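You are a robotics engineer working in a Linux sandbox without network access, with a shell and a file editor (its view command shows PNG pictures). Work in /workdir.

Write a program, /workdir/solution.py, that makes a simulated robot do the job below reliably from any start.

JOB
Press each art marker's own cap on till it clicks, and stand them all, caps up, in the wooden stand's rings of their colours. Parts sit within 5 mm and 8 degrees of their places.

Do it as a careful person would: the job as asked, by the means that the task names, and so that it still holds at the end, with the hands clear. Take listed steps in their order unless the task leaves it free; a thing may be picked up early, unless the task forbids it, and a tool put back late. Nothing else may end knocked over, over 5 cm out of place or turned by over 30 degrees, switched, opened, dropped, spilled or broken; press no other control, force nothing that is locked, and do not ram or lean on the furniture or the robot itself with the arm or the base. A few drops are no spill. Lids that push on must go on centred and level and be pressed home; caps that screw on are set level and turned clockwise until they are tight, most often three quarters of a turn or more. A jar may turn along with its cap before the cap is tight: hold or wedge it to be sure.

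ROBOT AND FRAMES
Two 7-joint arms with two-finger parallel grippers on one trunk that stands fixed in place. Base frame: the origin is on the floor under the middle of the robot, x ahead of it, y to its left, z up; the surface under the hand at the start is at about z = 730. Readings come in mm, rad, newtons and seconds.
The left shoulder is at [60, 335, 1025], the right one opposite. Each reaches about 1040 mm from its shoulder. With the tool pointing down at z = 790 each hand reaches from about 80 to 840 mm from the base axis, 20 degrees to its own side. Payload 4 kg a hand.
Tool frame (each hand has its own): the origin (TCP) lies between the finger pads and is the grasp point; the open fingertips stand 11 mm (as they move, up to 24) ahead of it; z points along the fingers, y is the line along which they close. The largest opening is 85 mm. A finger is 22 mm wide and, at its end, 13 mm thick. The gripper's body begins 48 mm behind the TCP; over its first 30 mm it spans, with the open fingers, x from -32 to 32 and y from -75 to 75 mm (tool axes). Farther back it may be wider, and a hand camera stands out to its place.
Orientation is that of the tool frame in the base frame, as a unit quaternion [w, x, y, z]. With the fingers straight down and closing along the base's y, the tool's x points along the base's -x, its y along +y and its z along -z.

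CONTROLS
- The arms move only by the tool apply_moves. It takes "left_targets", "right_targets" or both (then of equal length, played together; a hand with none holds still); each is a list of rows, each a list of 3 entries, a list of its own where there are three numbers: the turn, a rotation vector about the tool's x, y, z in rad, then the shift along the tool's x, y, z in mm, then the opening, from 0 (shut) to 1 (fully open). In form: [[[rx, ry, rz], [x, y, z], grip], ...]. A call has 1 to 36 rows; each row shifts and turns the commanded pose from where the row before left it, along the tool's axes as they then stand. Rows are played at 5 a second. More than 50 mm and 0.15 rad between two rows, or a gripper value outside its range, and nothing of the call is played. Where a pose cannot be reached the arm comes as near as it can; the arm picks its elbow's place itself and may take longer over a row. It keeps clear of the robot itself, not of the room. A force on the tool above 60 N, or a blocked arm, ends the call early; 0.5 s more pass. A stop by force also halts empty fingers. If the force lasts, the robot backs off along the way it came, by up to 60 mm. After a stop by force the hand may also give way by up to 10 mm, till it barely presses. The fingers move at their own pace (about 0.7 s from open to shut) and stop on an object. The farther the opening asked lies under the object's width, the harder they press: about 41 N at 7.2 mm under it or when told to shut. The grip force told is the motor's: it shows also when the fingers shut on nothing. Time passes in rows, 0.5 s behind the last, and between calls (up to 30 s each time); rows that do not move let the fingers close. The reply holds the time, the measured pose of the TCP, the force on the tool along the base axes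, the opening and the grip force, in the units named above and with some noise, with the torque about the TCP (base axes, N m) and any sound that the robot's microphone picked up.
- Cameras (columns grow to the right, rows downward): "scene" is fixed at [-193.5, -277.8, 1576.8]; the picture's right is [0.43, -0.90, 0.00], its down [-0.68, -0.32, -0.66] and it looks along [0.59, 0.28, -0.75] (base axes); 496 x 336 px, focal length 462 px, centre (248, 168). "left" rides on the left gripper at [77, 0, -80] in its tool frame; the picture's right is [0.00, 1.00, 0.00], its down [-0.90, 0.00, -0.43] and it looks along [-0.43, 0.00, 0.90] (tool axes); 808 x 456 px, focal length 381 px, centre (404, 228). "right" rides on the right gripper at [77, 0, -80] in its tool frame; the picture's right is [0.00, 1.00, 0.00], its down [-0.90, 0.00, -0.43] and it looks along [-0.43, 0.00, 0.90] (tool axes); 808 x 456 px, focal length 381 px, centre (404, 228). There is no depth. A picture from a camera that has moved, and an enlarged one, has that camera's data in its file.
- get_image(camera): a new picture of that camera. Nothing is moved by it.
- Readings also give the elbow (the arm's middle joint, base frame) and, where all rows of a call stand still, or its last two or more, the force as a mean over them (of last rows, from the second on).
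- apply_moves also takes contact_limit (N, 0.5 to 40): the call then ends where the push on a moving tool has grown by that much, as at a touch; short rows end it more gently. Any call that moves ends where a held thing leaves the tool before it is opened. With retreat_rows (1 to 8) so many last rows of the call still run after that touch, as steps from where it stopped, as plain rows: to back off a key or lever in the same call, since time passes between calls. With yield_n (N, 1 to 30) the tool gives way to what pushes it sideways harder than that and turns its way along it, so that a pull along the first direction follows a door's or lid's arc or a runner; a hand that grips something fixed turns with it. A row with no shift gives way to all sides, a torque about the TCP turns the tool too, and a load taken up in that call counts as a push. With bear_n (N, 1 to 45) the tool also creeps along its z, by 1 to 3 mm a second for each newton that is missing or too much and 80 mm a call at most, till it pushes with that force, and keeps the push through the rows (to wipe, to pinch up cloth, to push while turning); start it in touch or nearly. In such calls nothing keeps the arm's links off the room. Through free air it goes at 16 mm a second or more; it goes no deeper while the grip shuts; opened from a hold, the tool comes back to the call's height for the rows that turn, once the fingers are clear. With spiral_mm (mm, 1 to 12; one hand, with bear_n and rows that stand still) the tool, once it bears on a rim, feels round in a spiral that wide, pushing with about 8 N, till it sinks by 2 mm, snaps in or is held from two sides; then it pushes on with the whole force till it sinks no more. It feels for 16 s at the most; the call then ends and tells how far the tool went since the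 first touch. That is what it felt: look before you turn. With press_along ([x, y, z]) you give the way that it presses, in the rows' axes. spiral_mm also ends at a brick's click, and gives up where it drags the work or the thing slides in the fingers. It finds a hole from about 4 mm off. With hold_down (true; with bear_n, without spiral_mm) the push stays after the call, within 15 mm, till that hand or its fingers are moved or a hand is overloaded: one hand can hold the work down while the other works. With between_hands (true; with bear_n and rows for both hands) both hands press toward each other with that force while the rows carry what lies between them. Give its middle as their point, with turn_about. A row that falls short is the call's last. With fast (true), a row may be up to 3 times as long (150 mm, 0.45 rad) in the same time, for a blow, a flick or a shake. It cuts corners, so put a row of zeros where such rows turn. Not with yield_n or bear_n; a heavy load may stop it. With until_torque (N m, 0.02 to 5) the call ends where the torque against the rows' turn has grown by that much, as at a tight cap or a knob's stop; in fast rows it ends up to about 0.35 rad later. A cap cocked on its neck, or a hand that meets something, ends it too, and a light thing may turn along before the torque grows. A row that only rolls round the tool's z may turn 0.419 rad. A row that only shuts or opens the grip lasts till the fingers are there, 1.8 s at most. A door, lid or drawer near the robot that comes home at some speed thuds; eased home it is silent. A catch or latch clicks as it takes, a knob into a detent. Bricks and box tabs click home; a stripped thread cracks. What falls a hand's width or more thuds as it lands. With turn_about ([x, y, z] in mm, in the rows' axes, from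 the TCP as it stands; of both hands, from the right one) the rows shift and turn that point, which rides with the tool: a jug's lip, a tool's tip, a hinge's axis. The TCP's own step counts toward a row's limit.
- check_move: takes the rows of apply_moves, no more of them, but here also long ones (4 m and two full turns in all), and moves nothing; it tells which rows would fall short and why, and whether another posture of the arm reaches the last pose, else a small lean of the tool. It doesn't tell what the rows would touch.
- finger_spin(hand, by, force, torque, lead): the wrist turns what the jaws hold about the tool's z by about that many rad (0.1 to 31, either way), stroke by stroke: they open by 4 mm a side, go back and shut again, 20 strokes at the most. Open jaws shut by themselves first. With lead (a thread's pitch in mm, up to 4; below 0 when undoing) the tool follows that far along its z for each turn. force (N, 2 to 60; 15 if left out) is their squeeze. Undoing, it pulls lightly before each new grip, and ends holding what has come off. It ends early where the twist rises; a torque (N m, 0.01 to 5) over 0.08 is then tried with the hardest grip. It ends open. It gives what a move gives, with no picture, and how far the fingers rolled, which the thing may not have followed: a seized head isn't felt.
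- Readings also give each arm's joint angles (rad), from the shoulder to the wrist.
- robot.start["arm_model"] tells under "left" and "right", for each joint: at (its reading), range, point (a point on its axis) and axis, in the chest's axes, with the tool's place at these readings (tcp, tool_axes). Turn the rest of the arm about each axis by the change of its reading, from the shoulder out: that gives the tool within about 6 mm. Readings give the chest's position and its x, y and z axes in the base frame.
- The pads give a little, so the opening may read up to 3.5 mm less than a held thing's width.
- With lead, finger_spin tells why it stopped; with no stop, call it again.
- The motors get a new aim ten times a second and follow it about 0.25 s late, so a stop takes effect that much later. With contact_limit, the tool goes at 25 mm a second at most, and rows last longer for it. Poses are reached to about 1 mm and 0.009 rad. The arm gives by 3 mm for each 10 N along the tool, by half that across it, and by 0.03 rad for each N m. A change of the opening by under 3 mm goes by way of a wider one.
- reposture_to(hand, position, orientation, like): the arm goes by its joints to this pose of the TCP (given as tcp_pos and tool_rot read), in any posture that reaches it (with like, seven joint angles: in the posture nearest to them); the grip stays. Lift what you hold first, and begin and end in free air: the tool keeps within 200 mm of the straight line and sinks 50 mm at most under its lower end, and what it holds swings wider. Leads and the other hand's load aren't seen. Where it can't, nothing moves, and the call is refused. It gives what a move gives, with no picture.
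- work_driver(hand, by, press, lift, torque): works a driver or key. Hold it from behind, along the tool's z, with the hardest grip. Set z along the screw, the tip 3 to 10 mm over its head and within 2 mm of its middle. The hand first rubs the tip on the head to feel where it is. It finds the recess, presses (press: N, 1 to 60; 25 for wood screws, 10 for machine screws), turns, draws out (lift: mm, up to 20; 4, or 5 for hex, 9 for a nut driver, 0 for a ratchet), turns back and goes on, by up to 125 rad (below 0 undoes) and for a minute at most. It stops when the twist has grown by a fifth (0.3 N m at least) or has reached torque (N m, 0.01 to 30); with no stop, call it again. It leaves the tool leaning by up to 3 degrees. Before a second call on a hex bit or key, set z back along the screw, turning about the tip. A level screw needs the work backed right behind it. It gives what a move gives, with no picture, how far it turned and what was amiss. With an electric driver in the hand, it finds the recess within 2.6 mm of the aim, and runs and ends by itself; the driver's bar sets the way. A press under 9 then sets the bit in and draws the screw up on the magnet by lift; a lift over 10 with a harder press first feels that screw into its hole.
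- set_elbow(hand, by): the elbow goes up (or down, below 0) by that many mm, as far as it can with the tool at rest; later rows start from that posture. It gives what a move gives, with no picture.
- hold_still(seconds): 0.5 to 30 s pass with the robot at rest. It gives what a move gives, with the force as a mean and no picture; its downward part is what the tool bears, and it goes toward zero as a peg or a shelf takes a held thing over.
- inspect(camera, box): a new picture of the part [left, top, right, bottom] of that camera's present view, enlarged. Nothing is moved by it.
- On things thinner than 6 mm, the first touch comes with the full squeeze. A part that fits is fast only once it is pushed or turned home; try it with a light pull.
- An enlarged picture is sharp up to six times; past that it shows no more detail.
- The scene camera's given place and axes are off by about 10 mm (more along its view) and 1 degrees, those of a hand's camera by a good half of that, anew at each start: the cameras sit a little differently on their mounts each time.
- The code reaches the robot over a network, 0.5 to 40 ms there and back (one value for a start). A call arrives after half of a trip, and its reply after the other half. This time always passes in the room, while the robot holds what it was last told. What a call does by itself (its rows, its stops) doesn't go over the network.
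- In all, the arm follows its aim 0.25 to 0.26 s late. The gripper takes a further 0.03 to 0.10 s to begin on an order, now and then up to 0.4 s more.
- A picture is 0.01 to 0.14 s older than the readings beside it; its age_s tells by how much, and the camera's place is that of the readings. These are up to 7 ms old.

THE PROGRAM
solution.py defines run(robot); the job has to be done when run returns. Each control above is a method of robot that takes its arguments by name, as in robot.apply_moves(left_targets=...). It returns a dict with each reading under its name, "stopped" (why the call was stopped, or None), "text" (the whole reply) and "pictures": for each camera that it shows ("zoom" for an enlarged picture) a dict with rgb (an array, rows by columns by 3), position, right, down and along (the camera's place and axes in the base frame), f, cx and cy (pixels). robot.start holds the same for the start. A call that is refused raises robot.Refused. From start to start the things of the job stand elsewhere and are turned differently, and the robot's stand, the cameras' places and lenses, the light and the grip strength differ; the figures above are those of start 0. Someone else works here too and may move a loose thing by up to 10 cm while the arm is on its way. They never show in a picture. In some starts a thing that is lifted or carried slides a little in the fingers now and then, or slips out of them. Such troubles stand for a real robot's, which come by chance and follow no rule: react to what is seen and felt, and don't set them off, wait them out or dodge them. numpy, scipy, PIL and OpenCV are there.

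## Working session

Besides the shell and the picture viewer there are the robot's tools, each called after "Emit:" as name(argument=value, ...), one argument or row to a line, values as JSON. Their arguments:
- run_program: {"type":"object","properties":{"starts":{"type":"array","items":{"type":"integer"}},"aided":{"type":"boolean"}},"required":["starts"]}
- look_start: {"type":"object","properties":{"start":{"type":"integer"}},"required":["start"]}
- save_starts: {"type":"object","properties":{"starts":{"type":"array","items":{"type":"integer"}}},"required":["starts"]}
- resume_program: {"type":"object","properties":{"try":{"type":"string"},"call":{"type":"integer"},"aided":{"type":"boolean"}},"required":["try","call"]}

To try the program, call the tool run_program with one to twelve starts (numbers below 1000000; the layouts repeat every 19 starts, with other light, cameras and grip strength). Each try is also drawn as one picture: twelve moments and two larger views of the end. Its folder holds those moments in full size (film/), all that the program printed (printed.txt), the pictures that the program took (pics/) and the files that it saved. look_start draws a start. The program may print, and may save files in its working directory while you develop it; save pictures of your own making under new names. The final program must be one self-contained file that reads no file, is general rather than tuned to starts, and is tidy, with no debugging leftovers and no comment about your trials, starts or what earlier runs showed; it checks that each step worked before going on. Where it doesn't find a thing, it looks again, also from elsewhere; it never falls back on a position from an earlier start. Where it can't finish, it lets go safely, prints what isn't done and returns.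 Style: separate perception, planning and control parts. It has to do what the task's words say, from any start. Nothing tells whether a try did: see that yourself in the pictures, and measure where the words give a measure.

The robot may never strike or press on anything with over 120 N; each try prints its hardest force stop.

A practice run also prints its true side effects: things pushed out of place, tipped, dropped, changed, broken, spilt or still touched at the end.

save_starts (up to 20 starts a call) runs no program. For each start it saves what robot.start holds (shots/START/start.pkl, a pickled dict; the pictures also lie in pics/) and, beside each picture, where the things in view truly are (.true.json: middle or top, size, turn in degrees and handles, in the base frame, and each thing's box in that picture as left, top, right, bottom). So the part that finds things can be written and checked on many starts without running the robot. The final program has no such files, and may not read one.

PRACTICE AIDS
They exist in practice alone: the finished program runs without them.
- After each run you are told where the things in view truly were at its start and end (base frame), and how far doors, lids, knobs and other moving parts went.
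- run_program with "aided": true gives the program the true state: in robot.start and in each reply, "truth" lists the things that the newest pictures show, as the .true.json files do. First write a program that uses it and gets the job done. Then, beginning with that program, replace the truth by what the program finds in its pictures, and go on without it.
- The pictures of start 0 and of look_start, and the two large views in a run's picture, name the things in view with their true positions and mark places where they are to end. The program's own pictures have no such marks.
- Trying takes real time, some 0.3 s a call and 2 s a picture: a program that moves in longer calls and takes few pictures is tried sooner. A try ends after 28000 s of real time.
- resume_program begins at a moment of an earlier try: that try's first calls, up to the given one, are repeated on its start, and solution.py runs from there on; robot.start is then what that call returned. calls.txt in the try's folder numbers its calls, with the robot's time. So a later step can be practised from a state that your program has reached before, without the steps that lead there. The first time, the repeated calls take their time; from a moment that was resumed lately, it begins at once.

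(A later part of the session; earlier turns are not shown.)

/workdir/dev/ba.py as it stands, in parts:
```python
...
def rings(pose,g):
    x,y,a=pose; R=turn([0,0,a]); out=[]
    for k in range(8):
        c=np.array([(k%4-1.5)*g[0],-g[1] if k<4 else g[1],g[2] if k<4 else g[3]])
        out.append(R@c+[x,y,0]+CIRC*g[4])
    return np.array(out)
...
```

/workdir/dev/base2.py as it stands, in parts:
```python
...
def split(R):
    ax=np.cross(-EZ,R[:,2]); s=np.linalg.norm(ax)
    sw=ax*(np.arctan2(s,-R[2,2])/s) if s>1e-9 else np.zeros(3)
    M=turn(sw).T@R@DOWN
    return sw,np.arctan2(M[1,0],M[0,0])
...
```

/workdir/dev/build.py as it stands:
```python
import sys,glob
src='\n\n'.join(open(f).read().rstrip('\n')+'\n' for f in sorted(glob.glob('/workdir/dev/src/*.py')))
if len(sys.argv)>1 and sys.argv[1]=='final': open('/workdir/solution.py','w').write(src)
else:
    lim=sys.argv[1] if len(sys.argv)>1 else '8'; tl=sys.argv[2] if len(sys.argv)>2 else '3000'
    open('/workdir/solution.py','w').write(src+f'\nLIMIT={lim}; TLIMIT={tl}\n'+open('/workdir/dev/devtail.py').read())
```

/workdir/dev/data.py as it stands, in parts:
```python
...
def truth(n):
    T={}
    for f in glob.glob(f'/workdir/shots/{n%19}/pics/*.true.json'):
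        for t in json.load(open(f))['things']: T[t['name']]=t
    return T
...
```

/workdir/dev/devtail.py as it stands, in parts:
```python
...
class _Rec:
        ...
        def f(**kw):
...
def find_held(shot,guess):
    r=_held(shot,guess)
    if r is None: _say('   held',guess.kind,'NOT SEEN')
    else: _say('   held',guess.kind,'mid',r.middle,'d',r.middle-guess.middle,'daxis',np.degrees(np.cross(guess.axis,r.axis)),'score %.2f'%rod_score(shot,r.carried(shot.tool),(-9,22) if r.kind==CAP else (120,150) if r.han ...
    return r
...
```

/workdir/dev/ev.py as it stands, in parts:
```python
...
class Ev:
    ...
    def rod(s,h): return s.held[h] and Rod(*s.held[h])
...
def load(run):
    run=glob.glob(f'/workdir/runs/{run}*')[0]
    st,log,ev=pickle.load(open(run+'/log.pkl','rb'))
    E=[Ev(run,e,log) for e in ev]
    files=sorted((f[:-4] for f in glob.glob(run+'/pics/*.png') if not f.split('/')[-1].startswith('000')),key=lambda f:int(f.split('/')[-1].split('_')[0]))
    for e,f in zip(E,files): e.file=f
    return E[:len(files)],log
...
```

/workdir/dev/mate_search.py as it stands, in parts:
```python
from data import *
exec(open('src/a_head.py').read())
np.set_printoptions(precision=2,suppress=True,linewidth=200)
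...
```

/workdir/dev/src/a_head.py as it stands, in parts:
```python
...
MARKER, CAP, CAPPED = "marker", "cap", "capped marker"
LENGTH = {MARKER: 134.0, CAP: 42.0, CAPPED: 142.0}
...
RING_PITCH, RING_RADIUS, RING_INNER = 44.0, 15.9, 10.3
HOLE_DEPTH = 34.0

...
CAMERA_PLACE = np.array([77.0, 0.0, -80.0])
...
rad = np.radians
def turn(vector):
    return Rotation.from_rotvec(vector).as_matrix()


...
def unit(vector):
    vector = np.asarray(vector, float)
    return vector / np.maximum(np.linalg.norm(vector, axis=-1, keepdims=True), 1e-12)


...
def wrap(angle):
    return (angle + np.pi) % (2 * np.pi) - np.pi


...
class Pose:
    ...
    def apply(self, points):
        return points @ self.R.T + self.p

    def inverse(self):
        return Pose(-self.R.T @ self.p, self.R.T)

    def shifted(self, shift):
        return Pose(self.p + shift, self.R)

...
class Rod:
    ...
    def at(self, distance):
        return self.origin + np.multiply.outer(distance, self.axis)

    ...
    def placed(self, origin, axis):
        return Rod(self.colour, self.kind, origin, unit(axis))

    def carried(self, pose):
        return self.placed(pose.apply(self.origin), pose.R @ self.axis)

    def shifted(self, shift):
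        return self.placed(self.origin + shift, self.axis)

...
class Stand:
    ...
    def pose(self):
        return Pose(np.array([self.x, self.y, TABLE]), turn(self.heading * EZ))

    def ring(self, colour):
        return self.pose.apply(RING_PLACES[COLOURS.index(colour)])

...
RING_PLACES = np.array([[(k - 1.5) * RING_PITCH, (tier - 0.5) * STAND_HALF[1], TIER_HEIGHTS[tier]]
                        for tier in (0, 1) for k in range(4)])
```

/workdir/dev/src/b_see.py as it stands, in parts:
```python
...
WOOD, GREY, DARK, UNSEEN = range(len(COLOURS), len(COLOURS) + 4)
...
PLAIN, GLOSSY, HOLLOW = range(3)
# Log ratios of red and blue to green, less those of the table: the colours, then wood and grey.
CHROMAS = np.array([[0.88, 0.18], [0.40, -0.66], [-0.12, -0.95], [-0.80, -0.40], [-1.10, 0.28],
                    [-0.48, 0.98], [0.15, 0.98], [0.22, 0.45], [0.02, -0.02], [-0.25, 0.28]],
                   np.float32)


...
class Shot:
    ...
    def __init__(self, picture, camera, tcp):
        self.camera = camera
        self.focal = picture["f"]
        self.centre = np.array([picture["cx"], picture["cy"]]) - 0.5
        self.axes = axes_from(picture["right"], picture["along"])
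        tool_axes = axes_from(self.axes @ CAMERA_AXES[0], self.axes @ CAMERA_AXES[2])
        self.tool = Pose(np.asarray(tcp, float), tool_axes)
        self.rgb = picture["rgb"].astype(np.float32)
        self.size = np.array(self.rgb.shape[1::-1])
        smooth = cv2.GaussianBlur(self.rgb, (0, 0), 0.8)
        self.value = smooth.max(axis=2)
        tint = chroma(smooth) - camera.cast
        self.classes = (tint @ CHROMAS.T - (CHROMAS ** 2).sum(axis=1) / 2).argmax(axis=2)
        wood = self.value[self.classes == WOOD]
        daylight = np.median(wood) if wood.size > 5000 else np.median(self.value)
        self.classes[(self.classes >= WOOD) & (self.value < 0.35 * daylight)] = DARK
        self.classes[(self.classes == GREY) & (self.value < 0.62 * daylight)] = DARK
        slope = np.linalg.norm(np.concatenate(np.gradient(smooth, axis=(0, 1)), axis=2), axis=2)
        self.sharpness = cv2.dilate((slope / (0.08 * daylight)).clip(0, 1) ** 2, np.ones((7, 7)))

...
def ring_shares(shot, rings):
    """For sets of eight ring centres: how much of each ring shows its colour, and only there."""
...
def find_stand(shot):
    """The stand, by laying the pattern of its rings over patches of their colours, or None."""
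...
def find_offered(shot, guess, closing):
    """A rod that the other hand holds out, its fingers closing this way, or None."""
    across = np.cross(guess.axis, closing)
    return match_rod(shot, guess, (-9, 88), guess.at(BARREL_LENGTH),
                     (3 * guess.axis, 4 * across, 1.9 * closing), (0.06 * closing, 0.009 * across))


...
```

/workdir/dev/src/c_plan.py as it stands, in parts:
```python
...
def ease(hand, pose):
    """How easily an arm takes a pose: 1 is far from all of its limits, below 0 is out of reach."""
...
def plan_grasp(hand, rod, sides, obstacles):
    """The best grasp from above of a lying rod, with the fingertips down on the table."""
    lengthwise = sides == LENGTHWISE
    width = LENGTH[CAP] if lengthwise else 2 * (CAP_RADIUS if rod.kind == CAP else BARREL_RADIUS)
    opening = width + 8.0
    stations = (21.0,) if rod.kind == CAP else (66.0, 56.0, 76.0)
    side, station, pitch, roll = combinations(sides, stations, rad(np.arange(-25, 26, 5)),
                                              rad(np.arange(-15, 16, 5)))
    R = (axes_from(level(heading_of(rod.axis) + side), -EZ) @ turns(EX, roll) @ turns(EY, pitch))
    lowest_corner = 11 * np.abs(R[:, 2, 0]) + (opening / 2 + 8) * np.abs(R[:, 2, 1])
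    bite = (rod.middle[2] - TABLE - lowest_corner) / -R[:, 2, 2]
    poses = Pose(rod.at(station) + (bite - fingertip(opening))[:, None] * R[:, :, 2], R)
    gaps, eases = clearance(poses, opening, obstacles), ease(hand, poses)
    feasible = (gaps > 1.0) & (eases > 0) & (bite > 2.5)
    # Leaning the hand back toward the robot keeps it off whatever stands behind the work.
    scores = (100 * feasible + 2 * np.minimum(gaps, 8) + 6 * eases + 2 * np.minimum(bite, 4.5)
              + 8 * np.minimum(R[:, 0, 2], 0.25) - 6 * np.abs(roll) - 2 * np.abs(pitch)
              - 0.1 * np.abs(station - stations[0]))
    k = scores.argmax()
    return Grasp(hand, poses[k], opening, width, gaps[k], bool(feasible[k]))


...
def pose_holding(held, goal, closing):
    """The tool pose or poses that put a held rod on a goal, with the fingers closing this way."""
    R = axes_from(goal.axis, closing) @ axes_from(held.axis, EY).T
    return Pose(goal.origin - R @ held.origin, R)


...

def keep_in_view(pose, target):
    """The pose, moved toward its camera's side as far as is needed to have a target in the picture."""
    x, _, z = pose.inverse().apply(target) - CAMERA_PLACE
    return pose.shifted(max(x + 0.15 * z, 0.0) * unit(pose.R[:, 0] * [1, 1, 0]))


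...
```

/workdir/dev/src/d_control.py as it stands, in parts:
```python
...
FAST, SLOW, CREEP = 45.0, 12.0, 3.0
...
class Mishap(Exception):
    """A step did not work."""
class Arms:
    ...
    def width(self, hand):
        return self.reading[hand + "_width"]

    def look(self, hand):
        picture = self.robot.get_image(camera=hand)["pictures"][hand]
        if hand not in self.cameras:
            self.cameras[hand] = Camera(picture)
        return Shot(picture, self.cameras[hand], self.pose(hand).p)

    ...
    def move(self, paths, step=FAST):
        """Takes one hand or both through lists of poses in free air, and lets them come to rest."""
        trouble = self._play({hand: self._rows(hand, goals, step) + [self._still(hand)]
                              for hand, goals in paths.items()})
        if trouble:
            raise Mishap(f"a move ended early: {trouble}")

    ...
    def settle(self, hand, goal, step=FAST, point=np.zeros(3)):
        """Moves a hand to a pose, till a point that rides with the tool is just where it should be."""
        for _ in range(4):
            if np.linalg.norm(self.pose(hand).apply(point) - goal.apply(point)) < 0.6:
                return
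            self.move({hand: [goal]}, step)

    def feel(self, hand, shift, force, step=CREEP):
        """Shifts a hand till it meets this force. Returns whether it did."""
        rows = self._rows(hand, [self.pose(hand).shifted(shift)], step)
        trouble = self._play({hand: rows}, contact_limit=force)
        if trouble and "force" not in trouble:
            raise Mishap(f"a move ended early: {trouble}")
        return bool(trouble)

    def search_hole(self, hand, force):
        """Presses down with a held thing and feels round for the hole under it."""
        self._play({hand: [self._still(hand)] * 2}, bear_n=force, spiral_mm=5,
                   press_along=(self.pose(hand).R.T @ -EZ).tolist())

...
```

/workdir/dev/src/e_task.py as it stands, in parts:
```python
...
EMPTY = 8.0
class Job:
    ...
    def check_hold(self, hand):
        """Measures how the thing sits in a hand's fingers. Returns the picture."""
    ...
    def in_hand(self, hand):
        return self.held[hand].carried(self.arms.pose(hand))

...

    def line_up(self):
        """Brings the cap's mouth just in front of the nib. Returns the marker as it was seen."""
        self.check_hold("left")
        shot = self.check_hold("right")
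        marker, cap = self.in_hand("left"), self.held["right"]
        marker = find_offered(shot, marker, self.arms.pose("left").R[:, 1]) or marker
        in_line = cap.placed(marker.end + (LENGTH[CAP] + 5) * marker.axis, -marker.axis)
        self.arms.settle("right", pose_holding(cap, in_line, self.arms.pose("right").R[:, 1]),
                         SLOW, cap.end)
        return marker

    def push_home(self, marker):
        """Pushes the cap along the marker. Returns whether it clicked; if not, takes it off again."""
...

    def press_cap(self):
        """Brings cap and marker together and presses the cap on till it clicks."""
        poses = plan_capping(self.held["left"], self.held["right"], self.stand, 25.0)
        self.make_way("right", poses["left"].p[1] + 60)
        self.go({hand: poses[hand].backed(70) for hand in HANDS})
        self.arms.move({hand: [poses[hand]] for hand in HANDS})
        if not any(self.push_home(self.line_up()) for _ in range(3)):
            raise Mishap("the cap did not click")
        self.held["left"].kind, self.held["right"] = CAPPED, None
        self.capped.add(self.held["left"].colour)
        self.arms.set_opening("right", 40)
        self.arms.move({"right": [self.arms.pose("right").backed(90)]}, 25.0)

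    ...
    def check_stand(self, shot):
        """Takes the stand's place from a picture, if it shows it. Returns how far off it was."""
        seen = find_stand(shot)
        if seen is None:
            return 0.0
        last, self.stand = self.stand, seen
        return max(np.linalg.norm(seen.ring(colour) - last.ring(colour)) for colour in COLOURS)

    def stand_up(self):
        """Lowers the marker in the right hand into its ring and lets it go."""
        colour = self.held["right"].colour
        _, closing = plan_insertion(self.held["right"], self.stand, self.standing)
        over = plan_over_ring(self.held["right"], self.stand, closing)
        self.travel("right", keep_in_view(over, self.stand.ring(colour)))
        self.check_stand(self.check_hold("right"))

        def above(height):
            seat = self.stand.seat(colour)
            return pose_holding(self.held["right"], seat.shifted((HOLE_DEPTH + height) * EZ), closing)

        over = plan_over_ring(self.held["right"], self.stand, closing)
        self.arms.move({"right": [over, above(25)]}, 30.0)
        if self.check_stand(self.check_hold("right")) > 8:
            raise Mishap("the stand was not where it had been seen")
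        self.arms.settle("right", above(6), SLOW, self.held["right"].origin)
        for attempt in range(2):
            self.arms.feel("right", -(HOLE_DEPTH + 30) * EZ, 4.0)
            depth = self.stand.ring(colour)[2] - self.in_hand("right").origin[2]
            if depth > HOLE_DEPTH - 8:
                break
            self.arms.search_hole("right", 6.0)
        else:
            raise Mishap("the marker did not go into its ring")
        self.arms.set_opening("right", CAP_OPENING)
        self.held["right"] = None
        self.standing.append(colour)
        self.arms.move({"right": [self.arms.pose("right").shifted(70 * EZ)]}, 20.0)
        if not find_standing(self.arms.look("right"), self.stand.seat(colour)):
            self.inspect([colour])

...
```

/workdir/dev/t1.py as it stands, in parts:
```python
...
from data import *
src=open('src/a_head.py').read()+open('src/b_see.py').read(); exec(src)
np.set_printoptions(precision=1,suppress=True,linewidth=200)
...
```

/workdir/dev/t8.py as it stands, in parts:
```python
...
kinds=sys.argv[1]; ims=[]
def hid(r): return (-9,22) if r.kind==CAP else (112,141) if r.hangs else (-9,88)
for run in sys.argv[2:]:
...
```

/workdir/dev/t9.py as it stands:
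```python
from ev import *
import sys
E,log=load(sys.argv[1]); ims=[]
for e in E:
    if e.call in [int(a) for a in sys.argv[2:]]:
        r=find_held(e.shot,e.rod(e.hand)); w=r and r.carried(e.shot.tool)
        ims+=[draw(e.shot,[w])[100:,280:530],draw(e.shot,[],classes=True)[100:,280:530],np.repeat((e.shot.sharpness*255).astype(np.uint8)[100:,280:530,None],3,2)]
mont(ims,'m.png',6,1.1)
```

View /workdir/dev/m.png

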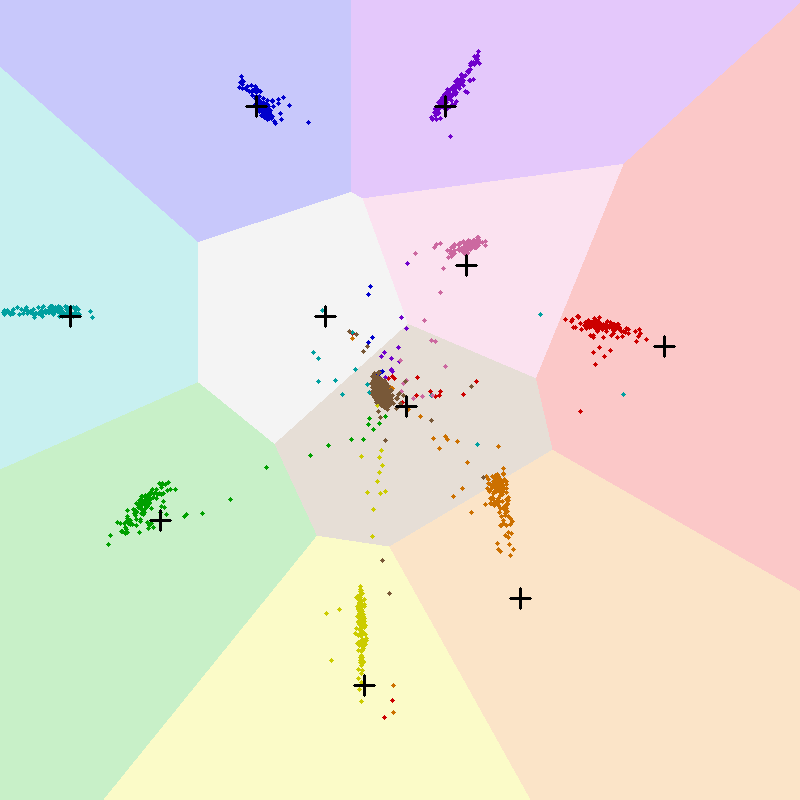

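```bash
cd /workdir/dev; python3 - <<'E'
def edit(f,*pairs):
    s=open(f).read()
    for a,b in pairs:
        assert s.count(a)==1,(s.count(a),a)
        s=s.replace(a,b)
    open(f,'w').write(s)
edit('src/b_see.py',
('''# Log ratios of red and blue to green, less those of the table: the colours, then wood and grey.
CHROMAS = np.array([[0.88, 0.18], [0.40, -0.66], [-0.12, -0.95], [-0.80, -0.40], [-1.10, 0.28],
                    [-0.48, 0.98], [0.15, 0.98], [0.22, 0.45], [0.02, -0.02], [-0.25, 0.28]],
                   np.float32)
''','''# Log ratios of red and blue to green, less those of the table: the colours, wood, grey, and the
# paler red, orange and yellow of the rings.
CHROMAS = np.array([[0.88, 0.18], [0.40, -0.66], [-0.12, -0.95], [-0.80, -0.40], [-1.10, 0.28],
                    [-0.48, 0.98], [0.15, 0.98], [0.22, 0.45], [0.02, -0.02], [-0.25, 0.28],
                    [0.68, 0.23], [0.37, -0.37], [-0.13, -0.75]], np.float32)
'''),
("        self.classes = (tint @ CHROMAS.T - (CHROMAS ** 2).sum(axis=1) / 2).argmax(axis=2)\n",
 "        self.classes = (tint @ CHROMAS.T - (CHROMAS ** 2).sum(axis=1) / 2).argmax(axis=2) % DARK\n"))
edit('src/a_head.py',("HOLE_DEPTH = 34.0","HOLE_DEPTH = 36.0"))
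edit('src/c_plan.py',("8 * np.minimum(R[:, 0, 2], 0.25)","8 * np.minimum(R[:, 0, 2], lean)"),
("    scores = (100 * feasible","    lean = 0.08 if rod.kind == CAP else 0.25\n    scores = (100 * feasible"))
s=open('src/e_task.py').read()
a=s.index('    def line_up(self):'); b=s.index('    def press_cap(self):')
s=s[:a]+'''    def try_cap(self, tilt, force):
        """Lines the cap up and pushes it on. Returns whether it clicked; if not, takes it off again.

        The tilt is about the line of the fingers that hold the cap, where its aim is least sure.
        """
        self.check_hold("left")
        shot = self.check_hold("right")
        marker, cap = self.in_hand("left"), self.held["right"]
        marker = find_offered(shot, marker, self.arms.pose("left").R[:, 1]) or marker
        self.held["left"] = marker.carried(self.arms.pose("left").inverse())
        closing = self.arms.pose("right").R[:, 1]
        axis = turn(tilt * closing) @ -marker.axis
        in_line = cap.placed(marker.at(LENGTH[MARKER] + 5) - LENGTH[CAP] * axis, axis)
        start = pose_holding(cap, in_line, closing)
        self.arms.settle("right", start, SLOW, cap.end)
        self.arms.sounds = ""
        self.arms.feel("right", -(40 + 1.5 * force) * marker.axis, force)
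        if "snap" in self.arms.sounds:
            return True
        self.arms.move({"right": [start, start.shifted(15 * marker.axis)]}, SLOW)
        return False

'''+s[b:]
s=s.replace("        if not any(self.push_home(self.line_up()) for _ in range(3)):","        if not any(self.try_cap(rad(tilt), force) for tilt, force in ((0, 10), (3, 14), (-3, 14))):")
open('src/e_task.py','w').write(s)
edit('src/d_control.py',("        for _ in range(4):\n            if np.linalg.norm(self.pose(hand).apply(point) - goal.apply(point)) < 0.6:\n                return\n            self.move({hand: [goal]}, step)\n",
"""        for _ in range(4):
            self.move({hand: [goal]}, step)
            if np.linalg.norm(self.pose(hand).apply(point) - goal.apply(point)) < 0.9:
                return
"""))
edit('devtail.py',("(120,150)","(112,141)"))
E
cat > t11.py <<'E'
from ev import *
import data,sys
for run in sys.argv[1:]:
    E,log=load(run); n=int(run.split('start')[1]); t=data.truth(n)['marker stand']; o=''
    for e in E:
        if 'survey' in e.where and e.call<15: continue
        st=find_stand(e.shot)
        w=e.where[-2] if len(e.where)>1 else ''
        if st is None: o+=' --' if 'stand_up' in e.where or 'inspect' in e.where else ''
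        else: o+=' %d:%.1f,%.1f,%.1f(%.1f)'%(e.call,st.x-t['centre'][0],st.y-t['centre'][1],np.degrees(wrap(st.heading-rad(t['yaw']))),ring_shares(e.shot,st.pose.apply(RING_PLACES)).sum())
    print(run,o)
E
python3 t11.py 009_start0 009_start6 009_start13; python3 t8.py h 009_start0 009_start6 009_start13 | cut -c4-150;  python3 t9.py 009_start13 79 81 142 144
```

```text
009_start0  19:4.9,-3.7,0.3(7.0) 22:-3.9,-4.7,0.0(7.2) 29:0.1,0.5,-0.1(7.0) 32:0.2,0.2,-0.1(6.1) 37:0.6,-0.0,-0.1(6.3) 46:0.5,0.1,-0.0(6.8) 142:0.2,0.1,-0.1(6.1) 144:-0.0,0.3,-0.1(6.0) 150:0.2,0.5,-0.1(5.7)
009_start6  19:-1.7,7.7,0.0(6.0) 22:7.6,0.7,0.0(8.0) 27:0.0,-0.2,0.0(5.4) 30:0.0,-0.5,0.0(7.2) 35:-0.4,-0.3,-0.1(6.0) 38:-0.2,-0.4,-0.0(8.0) 66:-0.3,-0.5,0.0(5.2) 87:-0.7,-0.6,-0.1(8.0) 89:-0.4,-0.1,-0.1(6.2) 97:-0.4,-0.1,-0.1(5.2) 102:-0.0,-0.1,-0.0(4.3) 131:-0.8,-1.3,0.0(3.4) 155:-0.5,-0.9,-0.1(6.3) 157:-0.6,-0.7,-0.1(5.1) 164:-0.5,-0.5,-0.1(4.9)
009_start13  19:-0.9,10.0,0.2(8.0) 22:10.2,0.1,0.2(7.8) 27:-0.5,-0.2,0.5(6.0) 30:-0.7,-0.8,0.4(5.8) 59:-0.9,-0.9,0.4(4.4) 79:-0.3,-0.7,0.4(7.2) 81:-0.5,-0.6,0.4(6.6) 91:-0.5,-0.3,0.4(5.5) 121:-0.9,-0.5,0.5(3.4) 142:-0.2,-0.7,0.4(6.9) 144:-0.5,-0.5,0.4(6.5)
_start0 142 yellow h pitch -95.5 (prior -95.0) err [0.6 0.1 1.2] tilt err 0.1 cap err [-0.8  0.1  1.3] sc 1.00
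_start0 144 yellow h pitch -95.7 (prior -95.0) err [ 1.  -0.5  0.8] tilt err 0.1 cap err [-0.  -0.5  0.9] sc 0.70
_start6 87 red h pitch -95.2 (prior -95.2) err [ 1.  -0.2  0.7] tilt err -0.2 cap err [0.3 0.6 1. ] sc 0.62
_start6 89 red h pitch -95.6 (prior -95.2) err [0.7 0.2 1.2] tilt err -0.4 cap err [-0.7  0.3  1.4] sc 0.53
_start6 155 orange h pitch -95.3 (prior -95.1) err [ 0.6 -0.5  1.6] tilt err 0.2 cap err [-0.8 -0.8  2. ] sc 0.91
_start6 157 orange h pitch -98.2 (prior -95.1) err [ 3.8 -1.4  0.6] tilt err -0.1 cap err [ 0.1 -0.2  1.1] sc 0.49
_start13 79 red h pitch -95.0 (prior -94.5) err [-0.6  0.5  2. ] tilt err 0.2 cap err [-0.9 -0.1  2.2] sc 0.40
_start13 81 red h pitch -95.2 (prior -94.5) err [0.1 0.2 1.7] tilt err 0.4 cap err [-1.2  0.   1.8] sc 0.49
_start13 142 orange h pitch -95.4 (prior -95.0) err [-0.5 -0.4  2.6] tilt err 0.1 cap err [-1.3 -0.   2.7] sc 0.91
_start13 144 orange h pitch -95.6 (prior -95.0) err [ 0.3 -0.5  2.1] tilt err 0.1 cap err [-1.2  0.1  2.2] sc 0.95
```

View /workdir/dev/m.png

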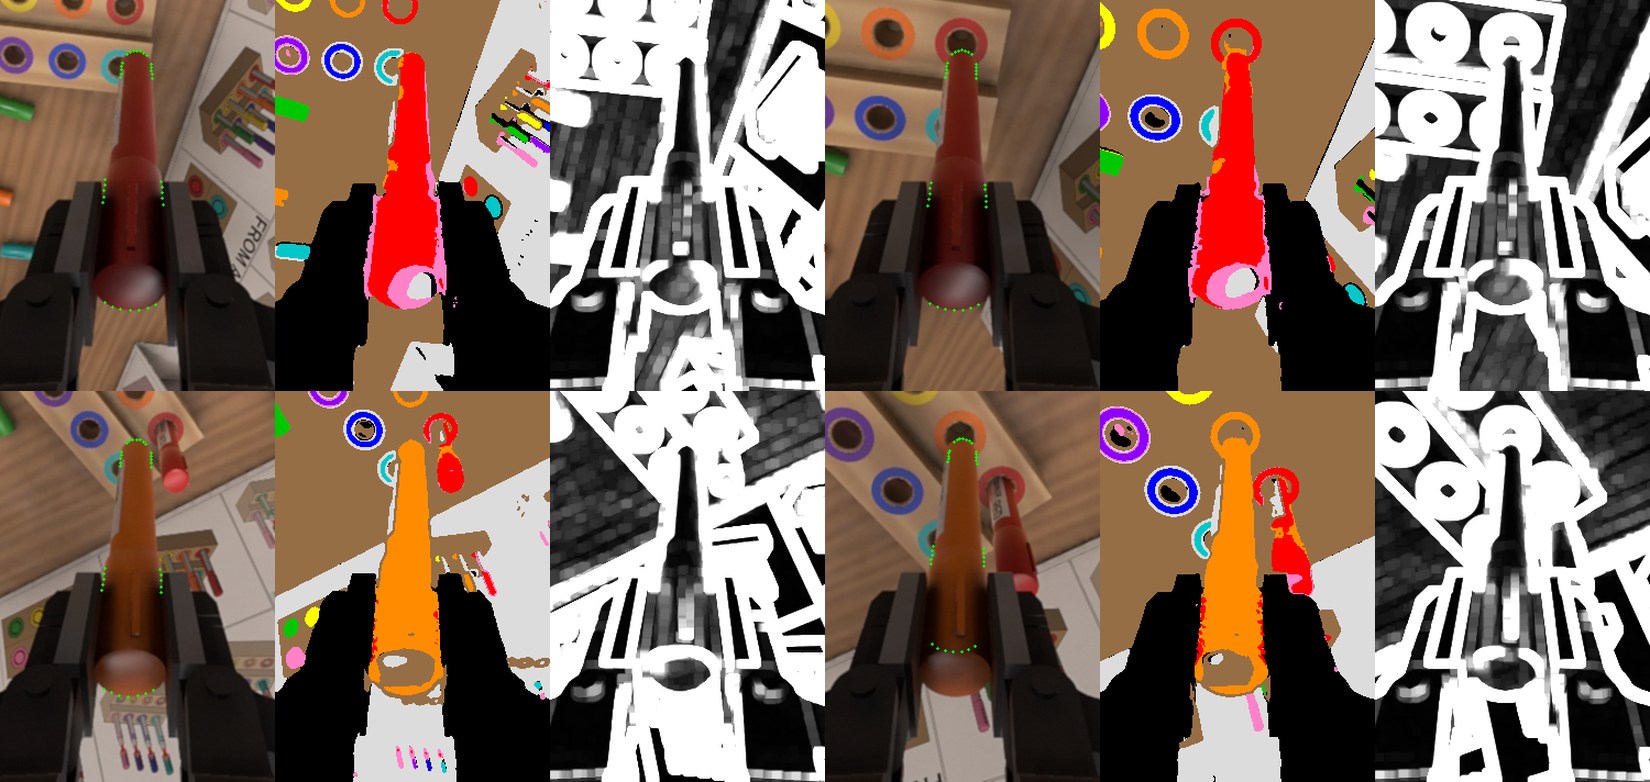

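```bash
cd /workdir/dev; cat > post.py <<'E'
"""posture margins in recorded runs"""
import pickle,sys,glob,numpy as np
np.set_printoptions(precision=2,suppress=True,linewidth=200)
for run in sys.argv[1:]:
  for d in sorted(glob.glob(f'/workdir/runs/{run}*')):
    st,log,ev=pickle.load(open(d+'/log.pkl','rb'))
    R=[(k,r) for k,(n,kw,r) in enumerate(log,1) if 'left_elbow' in r]
    o=d.split('/')[-1]
    for h in ('left','right'):
        el=np.array([r[h+'_elbow'] for k,r in R]); q=np.array([r[h+'_joint angles'] for k,r in R])
        o+=f' | {h[0]} elbow z {el[:,2].min():.0f}@{R[el[:,2].argmin()][0]} qmax {np.abs(q).max(0)} q4min {q[:,3].min():.2f}'
    print(o,'repost',sum(n=='reposture_to' for n,_,_ in log))
E
python3 post.py 009
python3 - <<'E'
def edit(f,*pairs):
    s=open(f).read()
    for a,b in pairs:
        assert s.count(a)==1,(s.count(a),a)
        s=s.replace(a,b)
    open(f,'w').write(s)
edit('/workdir/dev/src/c_plan.py',('''def keep_in_view(pose, target):
    """The pose, moved toward its camera's side as far as is needed to have a target in the picture."""
    x, _, z = pose.inverse().apply(target) - CAMERA_PLACE
    return pose.shifted(max(x + 0.15 * z, 0.0) * unit(pose.R[:, 0] * [1, 1, 0]))
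''','''def plan_sighting(over, held, ring):
    """A pose near the one over a ring that shows the ring, though not right behind the held tail."""
    def fault(pose):
        x, _, z = pose.inverse().apply(ring) - CAMERA_PLACE
        eye = pose.apply(CAMERA_PLACE)
        behind = np.linalg.norm(np.cross(ring - eye, unit(pose.apply(held.origin) - eye)))
        return (max(x + 0.15 * z, 0.0) + 5 * max(36.0 - behind, 0.0) - 100 * min(ease("right", pose), 0.2)
                + 0.1 * np.linalg.norm(pose.p - over.p))

    steps = np.arange(-60.0, 61.0, 15.0)
    return min((over.shifted([dx, dy, 0.0]) for dx in steps for dy in steps), key=fault)
'''))
edit('/workdir/dev/src/e_task.py',
('keep_in_view(over, self.stand.ring(colour))','plan_sighting(over, self.held["right"], self.stand.ring(colour))'),
('if self.check_stand(self.check_hold("right")) > 8:','if self.check_stand(self.arms.look("right")) > 8:'),
('''            if depth > HOLE_DEPTH - 8:
                break
            self.arms.search_hole("right", 6.0)
''','''            if self.arms.width("right") < EMPTY:
                raise Mishap("the marker has left the right hand")
            if depth > HOLE_DEPTH - 10:
                break
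            self.arms.search_hole("right", 6.0)
'''))
E
python3 build.py 8 1500
```

```text
009_start0 | l elbow z 1236@134 qmax [1.1  1.06 1.74 2.28 1.69 1.5  2.57] q4min 1.27 | r elbow z 1221@62 qmax [1.45 1.11 1.6  2.28 0.93 1.71 2.24] q4min 1.15 repost 6
009_start13 | l elbow z 1200@74 qmax [1.07 1.15 1.78 2.17 1.79 1.53 2.21] q4min 1.06 | r elbow z 882@57 qmax [1.27 1.93 2.29 2.29 1.47 1.92 2.59] q4min 0.64 repost 7
009_start6 | l elbow z 1117@75 qmax [0.49 1.36 1.62 1.72 1.54 1.58 2.6 ] q4min 0.86 | r elbow z 1167@68 qmax [1.13 1.24 1.5  1.85 1.05 1.79 2.57] q4min 0.66 repost 4
```

Emit:
run_program(
  starts=[1,16,18,19],
  aided=true,
)

```text
start 1: the program ran to its end; ended at 1465 s after 965 calls; force stops 0; side effects: none; picture: runs/010_start1/film.png
truly, at the start (base frame, mm): marker stand middle [633.0, -52.0, 761.0], turned 179.0 degrees; red art marker middle [695.0, 216.0, 738.0], turned -91.0 degrees; orange art marker middle [511.0, 171.0, 738.0], turned -87.0 degrees; yellow art marker middle [653.0, 129.0, 738.0], turned -83.0 degrees; green art marker middle [493.0, 273.0, 738.0], turned -83.0 degrees; teal art marker middle [502.0, 69.0, 738.0], turned -80.0 degrees; blue art marker middle [674.0, 175.0, 738.0], turned -89.0 degrees; purple art marker middle [479.0, 231.0, 738.0], turned -92.0 degrees; pink art marker middle [719.0, 302.0, 738.0], turned -87.0 degrees; red art marker cap middle [468.0, -206.0, 740.0], turned 84.0 degrees; orange art marker cap middle [610.0, -266.0, 740.0], turned 91.0 degrees; yellow art marker cap middle [498.0, -334.0, 740.0], turned 107.0 degrees; green art marker cap middle [616.0, -153.0, 740.0], turned 86.0 degrees; teal art marker cap middle [643.0, -354.0, 740.0], turned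 92.0 degrees; blue art marker cap middle [456.0, -269.0, 740.0], turned 102.0 degrees; purple art marker cap middle [539.0, -209.0, 740.0], turned 96.0 degrees
truly, at the end (base frame, mm): marker stand middle [632.0, -53.0, 761.0], turned 178.0 degrees; red art marker middle [699.0, -31.0, 805.0], turned -65.0 degrees; orange art marker middle [655.0, -29.0, 805.0], turned -37.0 degrees; yellow art marker middle [611.0, -28.0, 805.0], turned -41.0 degrees; green art marker middle [567.0, -27.0, 805.0], turned -35.0 degrees; teal art marker middle [698.0, -79.0, 823.0], turned -15.0 degrees; blue art marker middle [654.0, -78.0, 823.0], turned -11.0 degrees; purple art marker middle [609.0, -77.0, 823.0], turned -18.0 degrees; pink art marker middle [566.0, -74.0, 823.0], turned -15.0 degrees; red art marker cap middle [699.0, -30.0, 859.0], turned -153.0 degrees; orange art marker cap middle [654.0, -29.0, 859.0], turned -125.0 degrees; yellow art marker cap middle [610.0, -27.0, 859.0], turned -130.0 degrees; green art marker cap middle [567.0, -26.0, 859.0], turned -121.0 degrees; teal art marker cap middle [697.0, -79.0, 877.0], turned -106.0 degrees; blue art marker cap middle [653.0, -78.0, 877.0], turned -101.0 degrees; purple art marker cap middle [608.0, -77.0, 877.0], turned -104.0 degrees
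red: a move ended early: out of reach
blue: the marker did not go into its ring
blue: the capped marker was not seen in the right hand
blue: the marker was not seen standing in its ring
blue: the capped marker was not found
blue: the marker was not found
blue: the marker was not found
blue: the marker was not found
blue: the marker was not found
blue: the marker was not found
Not done: blue

start 16: the program ran to its end; ended at 970 s after 554 calls; force stops 0; side effects: none; picture: runs/010_start16/film.png
truly, at the start (base frame, mm): marker stand middle [396.0, -19.0, 761.0], turned 126.0 degrees; red art marker middle [487.0, 223.0, 738.0], turned -89.0 degrees; orange art marker middle [298.0, 192.0, 738.0], turned -95.0 degrees; yellow art marker middle [475.0, 111.0, 738.0], turned -93.0 degrees; green art marker middle [319.0, 274.0, 738.0], turned -92.0 degrees; teal art marker middle [305.0, 143.0, 738.0], turned -94.0 degrees; blue art marker middle [472.0, 182.0, 738.0], turned -87.0 degrees; purple art marker middle [313.0, 236.0, 738.0], turned -93.0 degrees; pink art marker middle [473.0, 288.0, 738.0], turned -92.0 degrees; red art marker cap middle [274.0, -206.0, 740.0], turned 85.0 degrees; orange art marker cap middle [333.0, -255.0, 740.0], turned 83.0 degrees; yellow art marker cap middle [242.0, -318.0, 740.0], turned 97.0 degrees; green art marker cap middle [372.0, -166.0, 740.0], turned 77.0 degrees; teal art marker cap middle [343.0, -301.0, 740.0], turned 78.0 degrees; blue art marker cap middle [268.0, -269.0, 740.0], turned 104.0 degrees; purple art marker cap middle [371.0, -205.0, 740.0], turned 95.0 degrees
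truly, at the end (base frame, mm): marker stand middle [395.0, -19.0, 761.0], turned 126.0 degrees; red art marker middle [453.0, -58.0, 805.0], turned -90.0 degrees; orange art marker middle [428.0, -21.0, 805.0], turned -95.0 degrees; yellow art marker middle [402.0, 14.0, 805.0], turned -90.0 degrees; green art marker middle [375.0, 48.0, 805.0], turned -89.0 degrees; teal art marker middle [415.0, -87.0, 823.0], turned -68.0 degrees; blue art marker middle [388.0, -51.0, 823.0], turned -60.0 degrees; purple art marker middle [364.0, -15.0, 823.0], turned 56.0 degrees; pink art marker middle [337.0, 21.0, 823.0], turned -58.0 degrees; red art marker cap middle [453.0, -57.0, 859.0], turned 172.0 degrees; orange art marker cap middle [428.0, -21.0, 859.0], turned 167.0 degrees; yellow art marker cap middle [402.0, 14.0, 859.0], turned -179.0 degrees; green art marker cap middle [376.0, 49.0, 859.0], turned 166.0 degrees; teal art marker cap middle [415.0, -86.0, 877.0], turned -163.0 degrees; blue art marker cap middle [388.0, -50.0, 877.0], turned -148.0 degrees; purple art marker cap middle [364.0, -15.0, 877.0], turned 167.0 degrees
blue: the marker did not go into its ring
blue: the marker did not go into its ring
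purple: a move ended early: stopped in row 5 (left hand): the held thing left the tool; the commanded pose is now the measured one
purple: the marker slipped out of the left hand
All markers are capped and stand.

start 18: the program ran to its end; ended at 684 s after 413 calls; force stops 0; side effects: am blue/cap is still touched; picture: runs/010_start18/film.png
truly, at the start (base frame, mm): marker stand middle [458.0, 109.0, 761.0], turned 146.0 degrees; red art marker middle [554.0, 329.0, 738.0], turned -87.0 degrees; orange art marker middle [336.0, 279.0, 738.0], turned -91.0 degrees; yellow art marker middle [507.0, 235.0, 738.0], turned -84.0 degrees; green art marker middle [370.0, 395.0, 738.0], turned -85.0 degrees; teal art marker middle [325.0, 235.0, 738.0], turned -86.0 degrees; blue art marker middle [542.0, 285.0, 738.0], turned -93.0 degrees; purple art marker middle [387.0, 325.0, 738.0], turned -96.0 degrees; pink art marker middle [555.0, 396.0, 738.0], turned -96.0 degrees; red art marker cap middle [359.0, -110.0, 740.0], turned 88.0 degrees; orange art marker cap middle [407.0, -163.0, 740.0], turned 87.0 degrees; yellow art marker cap middle [346.0, -226.0, 740.0], turned 107.0 degrees; green art marker cap middle [475.0, -35.0, 740.0], turned 84.0 degrees; teal art marker cap middle [421.0, -201.0, 740.0], turned 86.0 degrees; blue art marker cap middle [289.0, -141.0, 740.0], turned 97.0 degrees; purple art marker cap middle [419.0, -118.0, 740.0], turned 92.0 degrees
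truly, at the end (base frame, mm): marker stand middle [458.0, 109.0, 761.0], turned 146.0 degrees; red art marker middle [526.0, 91.0, 805.0], turned -66.0 degrees; orange art marker middle [489.0, 116.0, 805.0], turned -71.0 degrees; yellow art marker middle [452.0, 141.0, 805.0], turned -70.0 degrees; green art marker middle [417.0, 166.0, 805.0], turned -69.0 degrees; teal art marker middle [499.0, 52.0, 823.0], turned -100.0 degrees; blue art marker middle [597.0, -383.0, 847.0], turned -3.0 degrees; purple art marker middle [387.0, 325.0, 738.0], turned -96.0 degrees; pink art marker middle [555.0, 396.0, 738.0], turned -96.0 degrees; red art marker cap middle [526.0, 92.0, 859.0], turned -160.0 degrees; orange art marker cap middle [489.0, 117.0, 859.0], turned -165.0 degrees; yellow art marker cap middle [452.0, 142.0, 859.0], turned -179.0 degrees; green art marker cap middle [417.0, 167.0, 859.0], turned -160.0 degrees; teal art marker cap middle [499.0, 53.0, 877.0], turned 176.0 degrees; blue art marker cap middle [607.0, -430.0, 872.0], turned 175.0 degrees; purple art marker cap middle [419.0, -118.0, 740.0], turned 92.0 degrees
blue: the fingers did not close on the marker
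blue: the capped marker was not seen in the right hand
blue: the capped marker was not seen in the right hand
blue: the capped marker was not seen in the right hand
blue: the capped marker was not seen in the right hand
blue: the capped marker was not seen in the right hand
Stopped: a move ended early: out of reach
Not done: blue, purple, pink

start 19: the program ran to its end; ended at 898 s after 530 calls; force stops 0; side effects: none; picture: runs/010_start19/film.png
truly, at the start (base frame, mm): marker stand middle [388.0, -24.0, 761.0], turned 88.0 degrees; red art marker middle [485.0, 242.0, 738.0], turned -87.0 degrees; orange art marker middle [307.0, 181.0, 738.0], turned -82.0 degrees; yellow art marker middle [485.0, 134.0, 738.0], turned -88.0 degrees; green art marker middle [281.0, 278.0, 738.0], turned -84.0 degrees; teal art marker middle [334.0, 125.0, 738.0], turned -95.0 degrees; blue art marker middle [486.0, 169.0, 738.0], turned -89.0 degrees; purple art marker middle [277.0, 226.0, 738.0], turned -90.0 degrees; pink art marker middle [526.0, 306.0, 738.0], turned -93.0 degrees; red art marker cap middle [291.0, -197.0, 740.0], turned 88.0 degrees; orange art marker cap middle [445.0, -246.0, 740.0], turned 96.0 degrees; yellow art marker cap middle [291.0, -315.0, 740.0], turned 102.0 degrees; green art marker cap middle [395.0, -150.0, 740.0], turned 85.0 degrees; teal art marker cap middle [360.0, -321.0, 740.0], turned 77.0 degrees; blue art marker cap middle [264.0, -273.0, 740.0], turned 101.0 degrees; purple art marker cap middle [351.0, -212.0, 740.0], turned 97.0 degrees
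truly, at the end (base frame, mm): marker stand middle [388.0, -24.0, 761.0], turned 88.0 degrees; red art marker middle [410.0, -91.0, 805.0], turned -93.0 degrees; orange art marker middle [411.0, -47.0, 805.0], turned -56.0 degrees; yellow art marker middle [413.0, -2.0, 805.0], turned -90.0 degrees; green art marker middle [415.0, 42.0, 805.0], turned -90.0 degrees; teal art marker middle [362.0, -88.0, 823.0], turned -95.0 degrees; blue art marker middle [364.0, -45.0, 823.0], turned -91.0 degrees; purple art marker middle [366.0, -1.0, 823.0], turned -90.0 degrees; pink art marker middle [367.0, 43.0, 823.0], turned -90.0 degrees; red art marker cap middle [410.0, -90.0, 859.0], turned -176.0 degrees; orange art marker cap middle [411.0, -46.0, 859.0], turned -145.0 degrees; yellow art marker cap middle [413.0, -1.0, 859.0], turned -179.0 degrees; green art marker cap middle [414.0, 43.0, 859.0], turned -167.0 degrees; teal art marker cap middle [362.0, -87.0, 877.0], turned 164.0 degrees; blue art marker cap middle [364.0, -44.0, 877.0], turned -179.0 degrees; purple art marker cap middle [366.0, 0.0, 877.0], turned 162.0 degrees
All markers are capped and stand.
```

```bash
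cd /workdir/dev; cat > tr.sh <<'E'
#!/bin/bash
# tr.sh run from to : trace lines of calls in a range
awk -v a=$2 -v b=$3 '{n=substr($1,2)+0} n>=a && n<=b' /workdir/runs/$1/trace.txt | grep -v '!! apply_moves \["stopped in row [0-9]* ([a-z]* hand): the force on the tool changed' | cut -c1-${4:-210}
E
chmod +x tr.sh; grep -hE "MISHAP|NOT SEEN|out of reach|sank|gave|first touch" ../runs/010_start1/trace.txt | cut -c1-330 | head -30; echo; grep -hE "MISHAP|NOT SEEN|out of reach|first touch|left the tool" ../runs/010_start16/trace.txt | cut -c1-330; echo;  grep -hE "MISHAP|NOT SEEN|out of reach|first touch" ../runs/010_start18/trace.txt | cut -c1-330; echo; grep -hE "MISHAP|NOT SEEN|out of reach|first touch" ../runs/010_start19/trace.txt | cut -c1-330; python3 post.py 010; for s in 1 16 18 19; do echo $s pushes $(grep -c "offered" ../runs/010_start$s/trace.txt) snaps $(grep -c "heard: snap" ../runs/010_start$s/trace.txt); done
```

```text
[64]    !! apply_moves ['right hand out of reach, approached as far as the arm can: row 8 (row 8: joint 6 at its end (1 is at the shoulder); short by 5.0 mm and 0.052 rad)']
[64] MISHAP hand_over a move ended early: out of reach
[386]    !! apply_moves ['the right tool went since the first touch: [-5.0, 1.2, -1.1]']
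[388]    !! apply_moves ['the right tool went since the first touch: [-0.4, 0.1, -33.4]', 'stopped in row 2 (right hand): it sank and bears again, or is held from two sides; the commanded pose is now the measured one']
[388] MISHAP stand_up the marker did not go into its ring
[391]    held capped marker NOT SEEN
[391] MISHAP stand_up the capped marker was not seen in the right hand
[401]    !! apply_moves ['the right tool went since the first touch: [-5.1, 1.7, -1.1]']
[516]    standing blue NOT SEEN
[516]    standing purple NOT SEEN
[522]    standing blue NOT SEEN
[522]    standing purple NOT SEEN
[528]    standing blue NOT SEEN
[528]    standing purple NOT SEEN
[533]    standing blue NOT SEEN
[609] MISHAP search the capped marker was not found
[609] MISHAP fetch the capped marker was not found
[680] MISHAP search the marker was not found
[680] MISHAP fetch the marker was not found
[750] MISHAP search the marker was not found
[750] MISHAP fetch the marker was not found
[820] MISHAP search the marker was not found
[820] MISHAP fetch the marker was not found
[890] MISHAP search the marker was not found
[890] MISHAP fetch the marker was not found
[960] MISHAP search the marker was not found
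[960] MISHAP fetch the marker was not found

[381]    !! apply_moves ['the right tool went since the first touch: [3.5, -4.0, -3.4]']
[383]    !! apply_moves ['the right tool went since the first touch: [-4.5, -3.5, -15.6]', 'stopped in row 2 (right hand): it sank and bears again, or is held from two sides; the commanded pose is now the measured one']
[383] MISHAP stand_up the marker did not go into its ring
[392]    !! apply_moves ['the right tool went since the first touch: [-5.1, -1.6, -14.1]', 'stopped in row 2 (right hand): it sank and bears again, or is held from two sides; the commanded pose is now the measured one']
[394]    !! apply_moves ['the right tool went since the first touch: [1.8, 4.3, -1.3]']
[394] MISHAP stand_up the marker did not go into its ring
[420]    !! apply_moves ['heard: thud', 'stopped in row 5 (left hand): the held thing left the tool; the commanded pose is now the measured one']
[420] MISHAP fetch a move ended early: stopped in row 5 (left hand): the held thing left the tool; the commanded pose is now the measured one
[538]    !! apply_moves ['the right tool went since the first touch: [-2.9, -0.1, -35.8]', 'stopped in row 2 (right hand): it sank and bears again, or is held from two sides; the commanded pose is now the measured one']
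[545]    standing purple NOT SEEN

[322]    standing teal NOT SEEN
[339] MISHAP fetch the fingers did not close on the marker
[394]    held capped marker NOT SEEN
[394] MISHAP stand_up the capped marker was not seen in the right hand
[397]    held capped marker NOT SEEN
[397] MISHAP stand_up the capped marker was not seen in the right hand
[400]    held capped marker NOT SEEN
[400] MISHAP stand_up the capped marker was not seen in the right hand
[403]    held capped marker NOT SEEN
[403] MISHAP stand_up the capped marker was not seen in the right hand
[406]    held capped marker NOT SEEN
[406] MISHAP stand_up the capped marker was not seen in the right hand
[413]    !! apply_moves ['right hand out of reach, approached as far as the arm can: row 17 (row 17: joint 6 at its end (1 is at the shoulder); short by 31.0 mm and 0.122 rad)']
[413] MISHAP lay_down a move ended early: out of reach
[413] MISHAP finish a move ended early: out of reach

[373]    standing blue NOT SEEN
[513]    !! apply_moves ['the right tool went since the first touch: [-1.1, 3.5, -35.5]', 'stopped in row 2 (right hand): it sank and bears again, or is held from two sides; the commanded pose is now the measured one']
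[520]    standing purple NOT SEEN
010_start1 | l elbow z 1070@196 qmax [0.71 1.48 1.73 1.97 1.75 1.6  2.56] q4min 0.70 | r elbow z 1175@55 qmax [1.2  1.23 1.5  2.   1.1  2.05 2.54] q4min 0.60 repost 12
010_start16 | l elbow z 1170@304 qmax [1.25 1.23 1.82 2.32 1.72 1.66 2.6 ] q4min 1.26 | r elbow z 972@232 qmax [2.02 1.71 2.11 2.33 1.32 1.85 3.  ] q4min 1.11 repost 21
010_start18 | l elbow z 1041@388 qmax [2.72 1.54 2.6  2.3  1.79 1.51 2.48] q4min 1.12 | r elbow z 1065@369 qmax [1.09 1.49 1.91 2.29 1.25 2.05 2.58] q4min 0.33 repost 9
010_start19 | l elbow z 1163@358 qmax [1.26 1.25 1.81 2.37 1.72 1.66 2.58] q4min 1.30 | r elbow z 1009@407 qmax [1.46 1.62 2.01 2.34 1.33 1.82 2.57] q4min 0.95 repost 23
1 pushes 8 snaps 8
16 pushes 8 snaps 8
18 pushes 6 snaps 6
19 pushes 8 snaps 8
```

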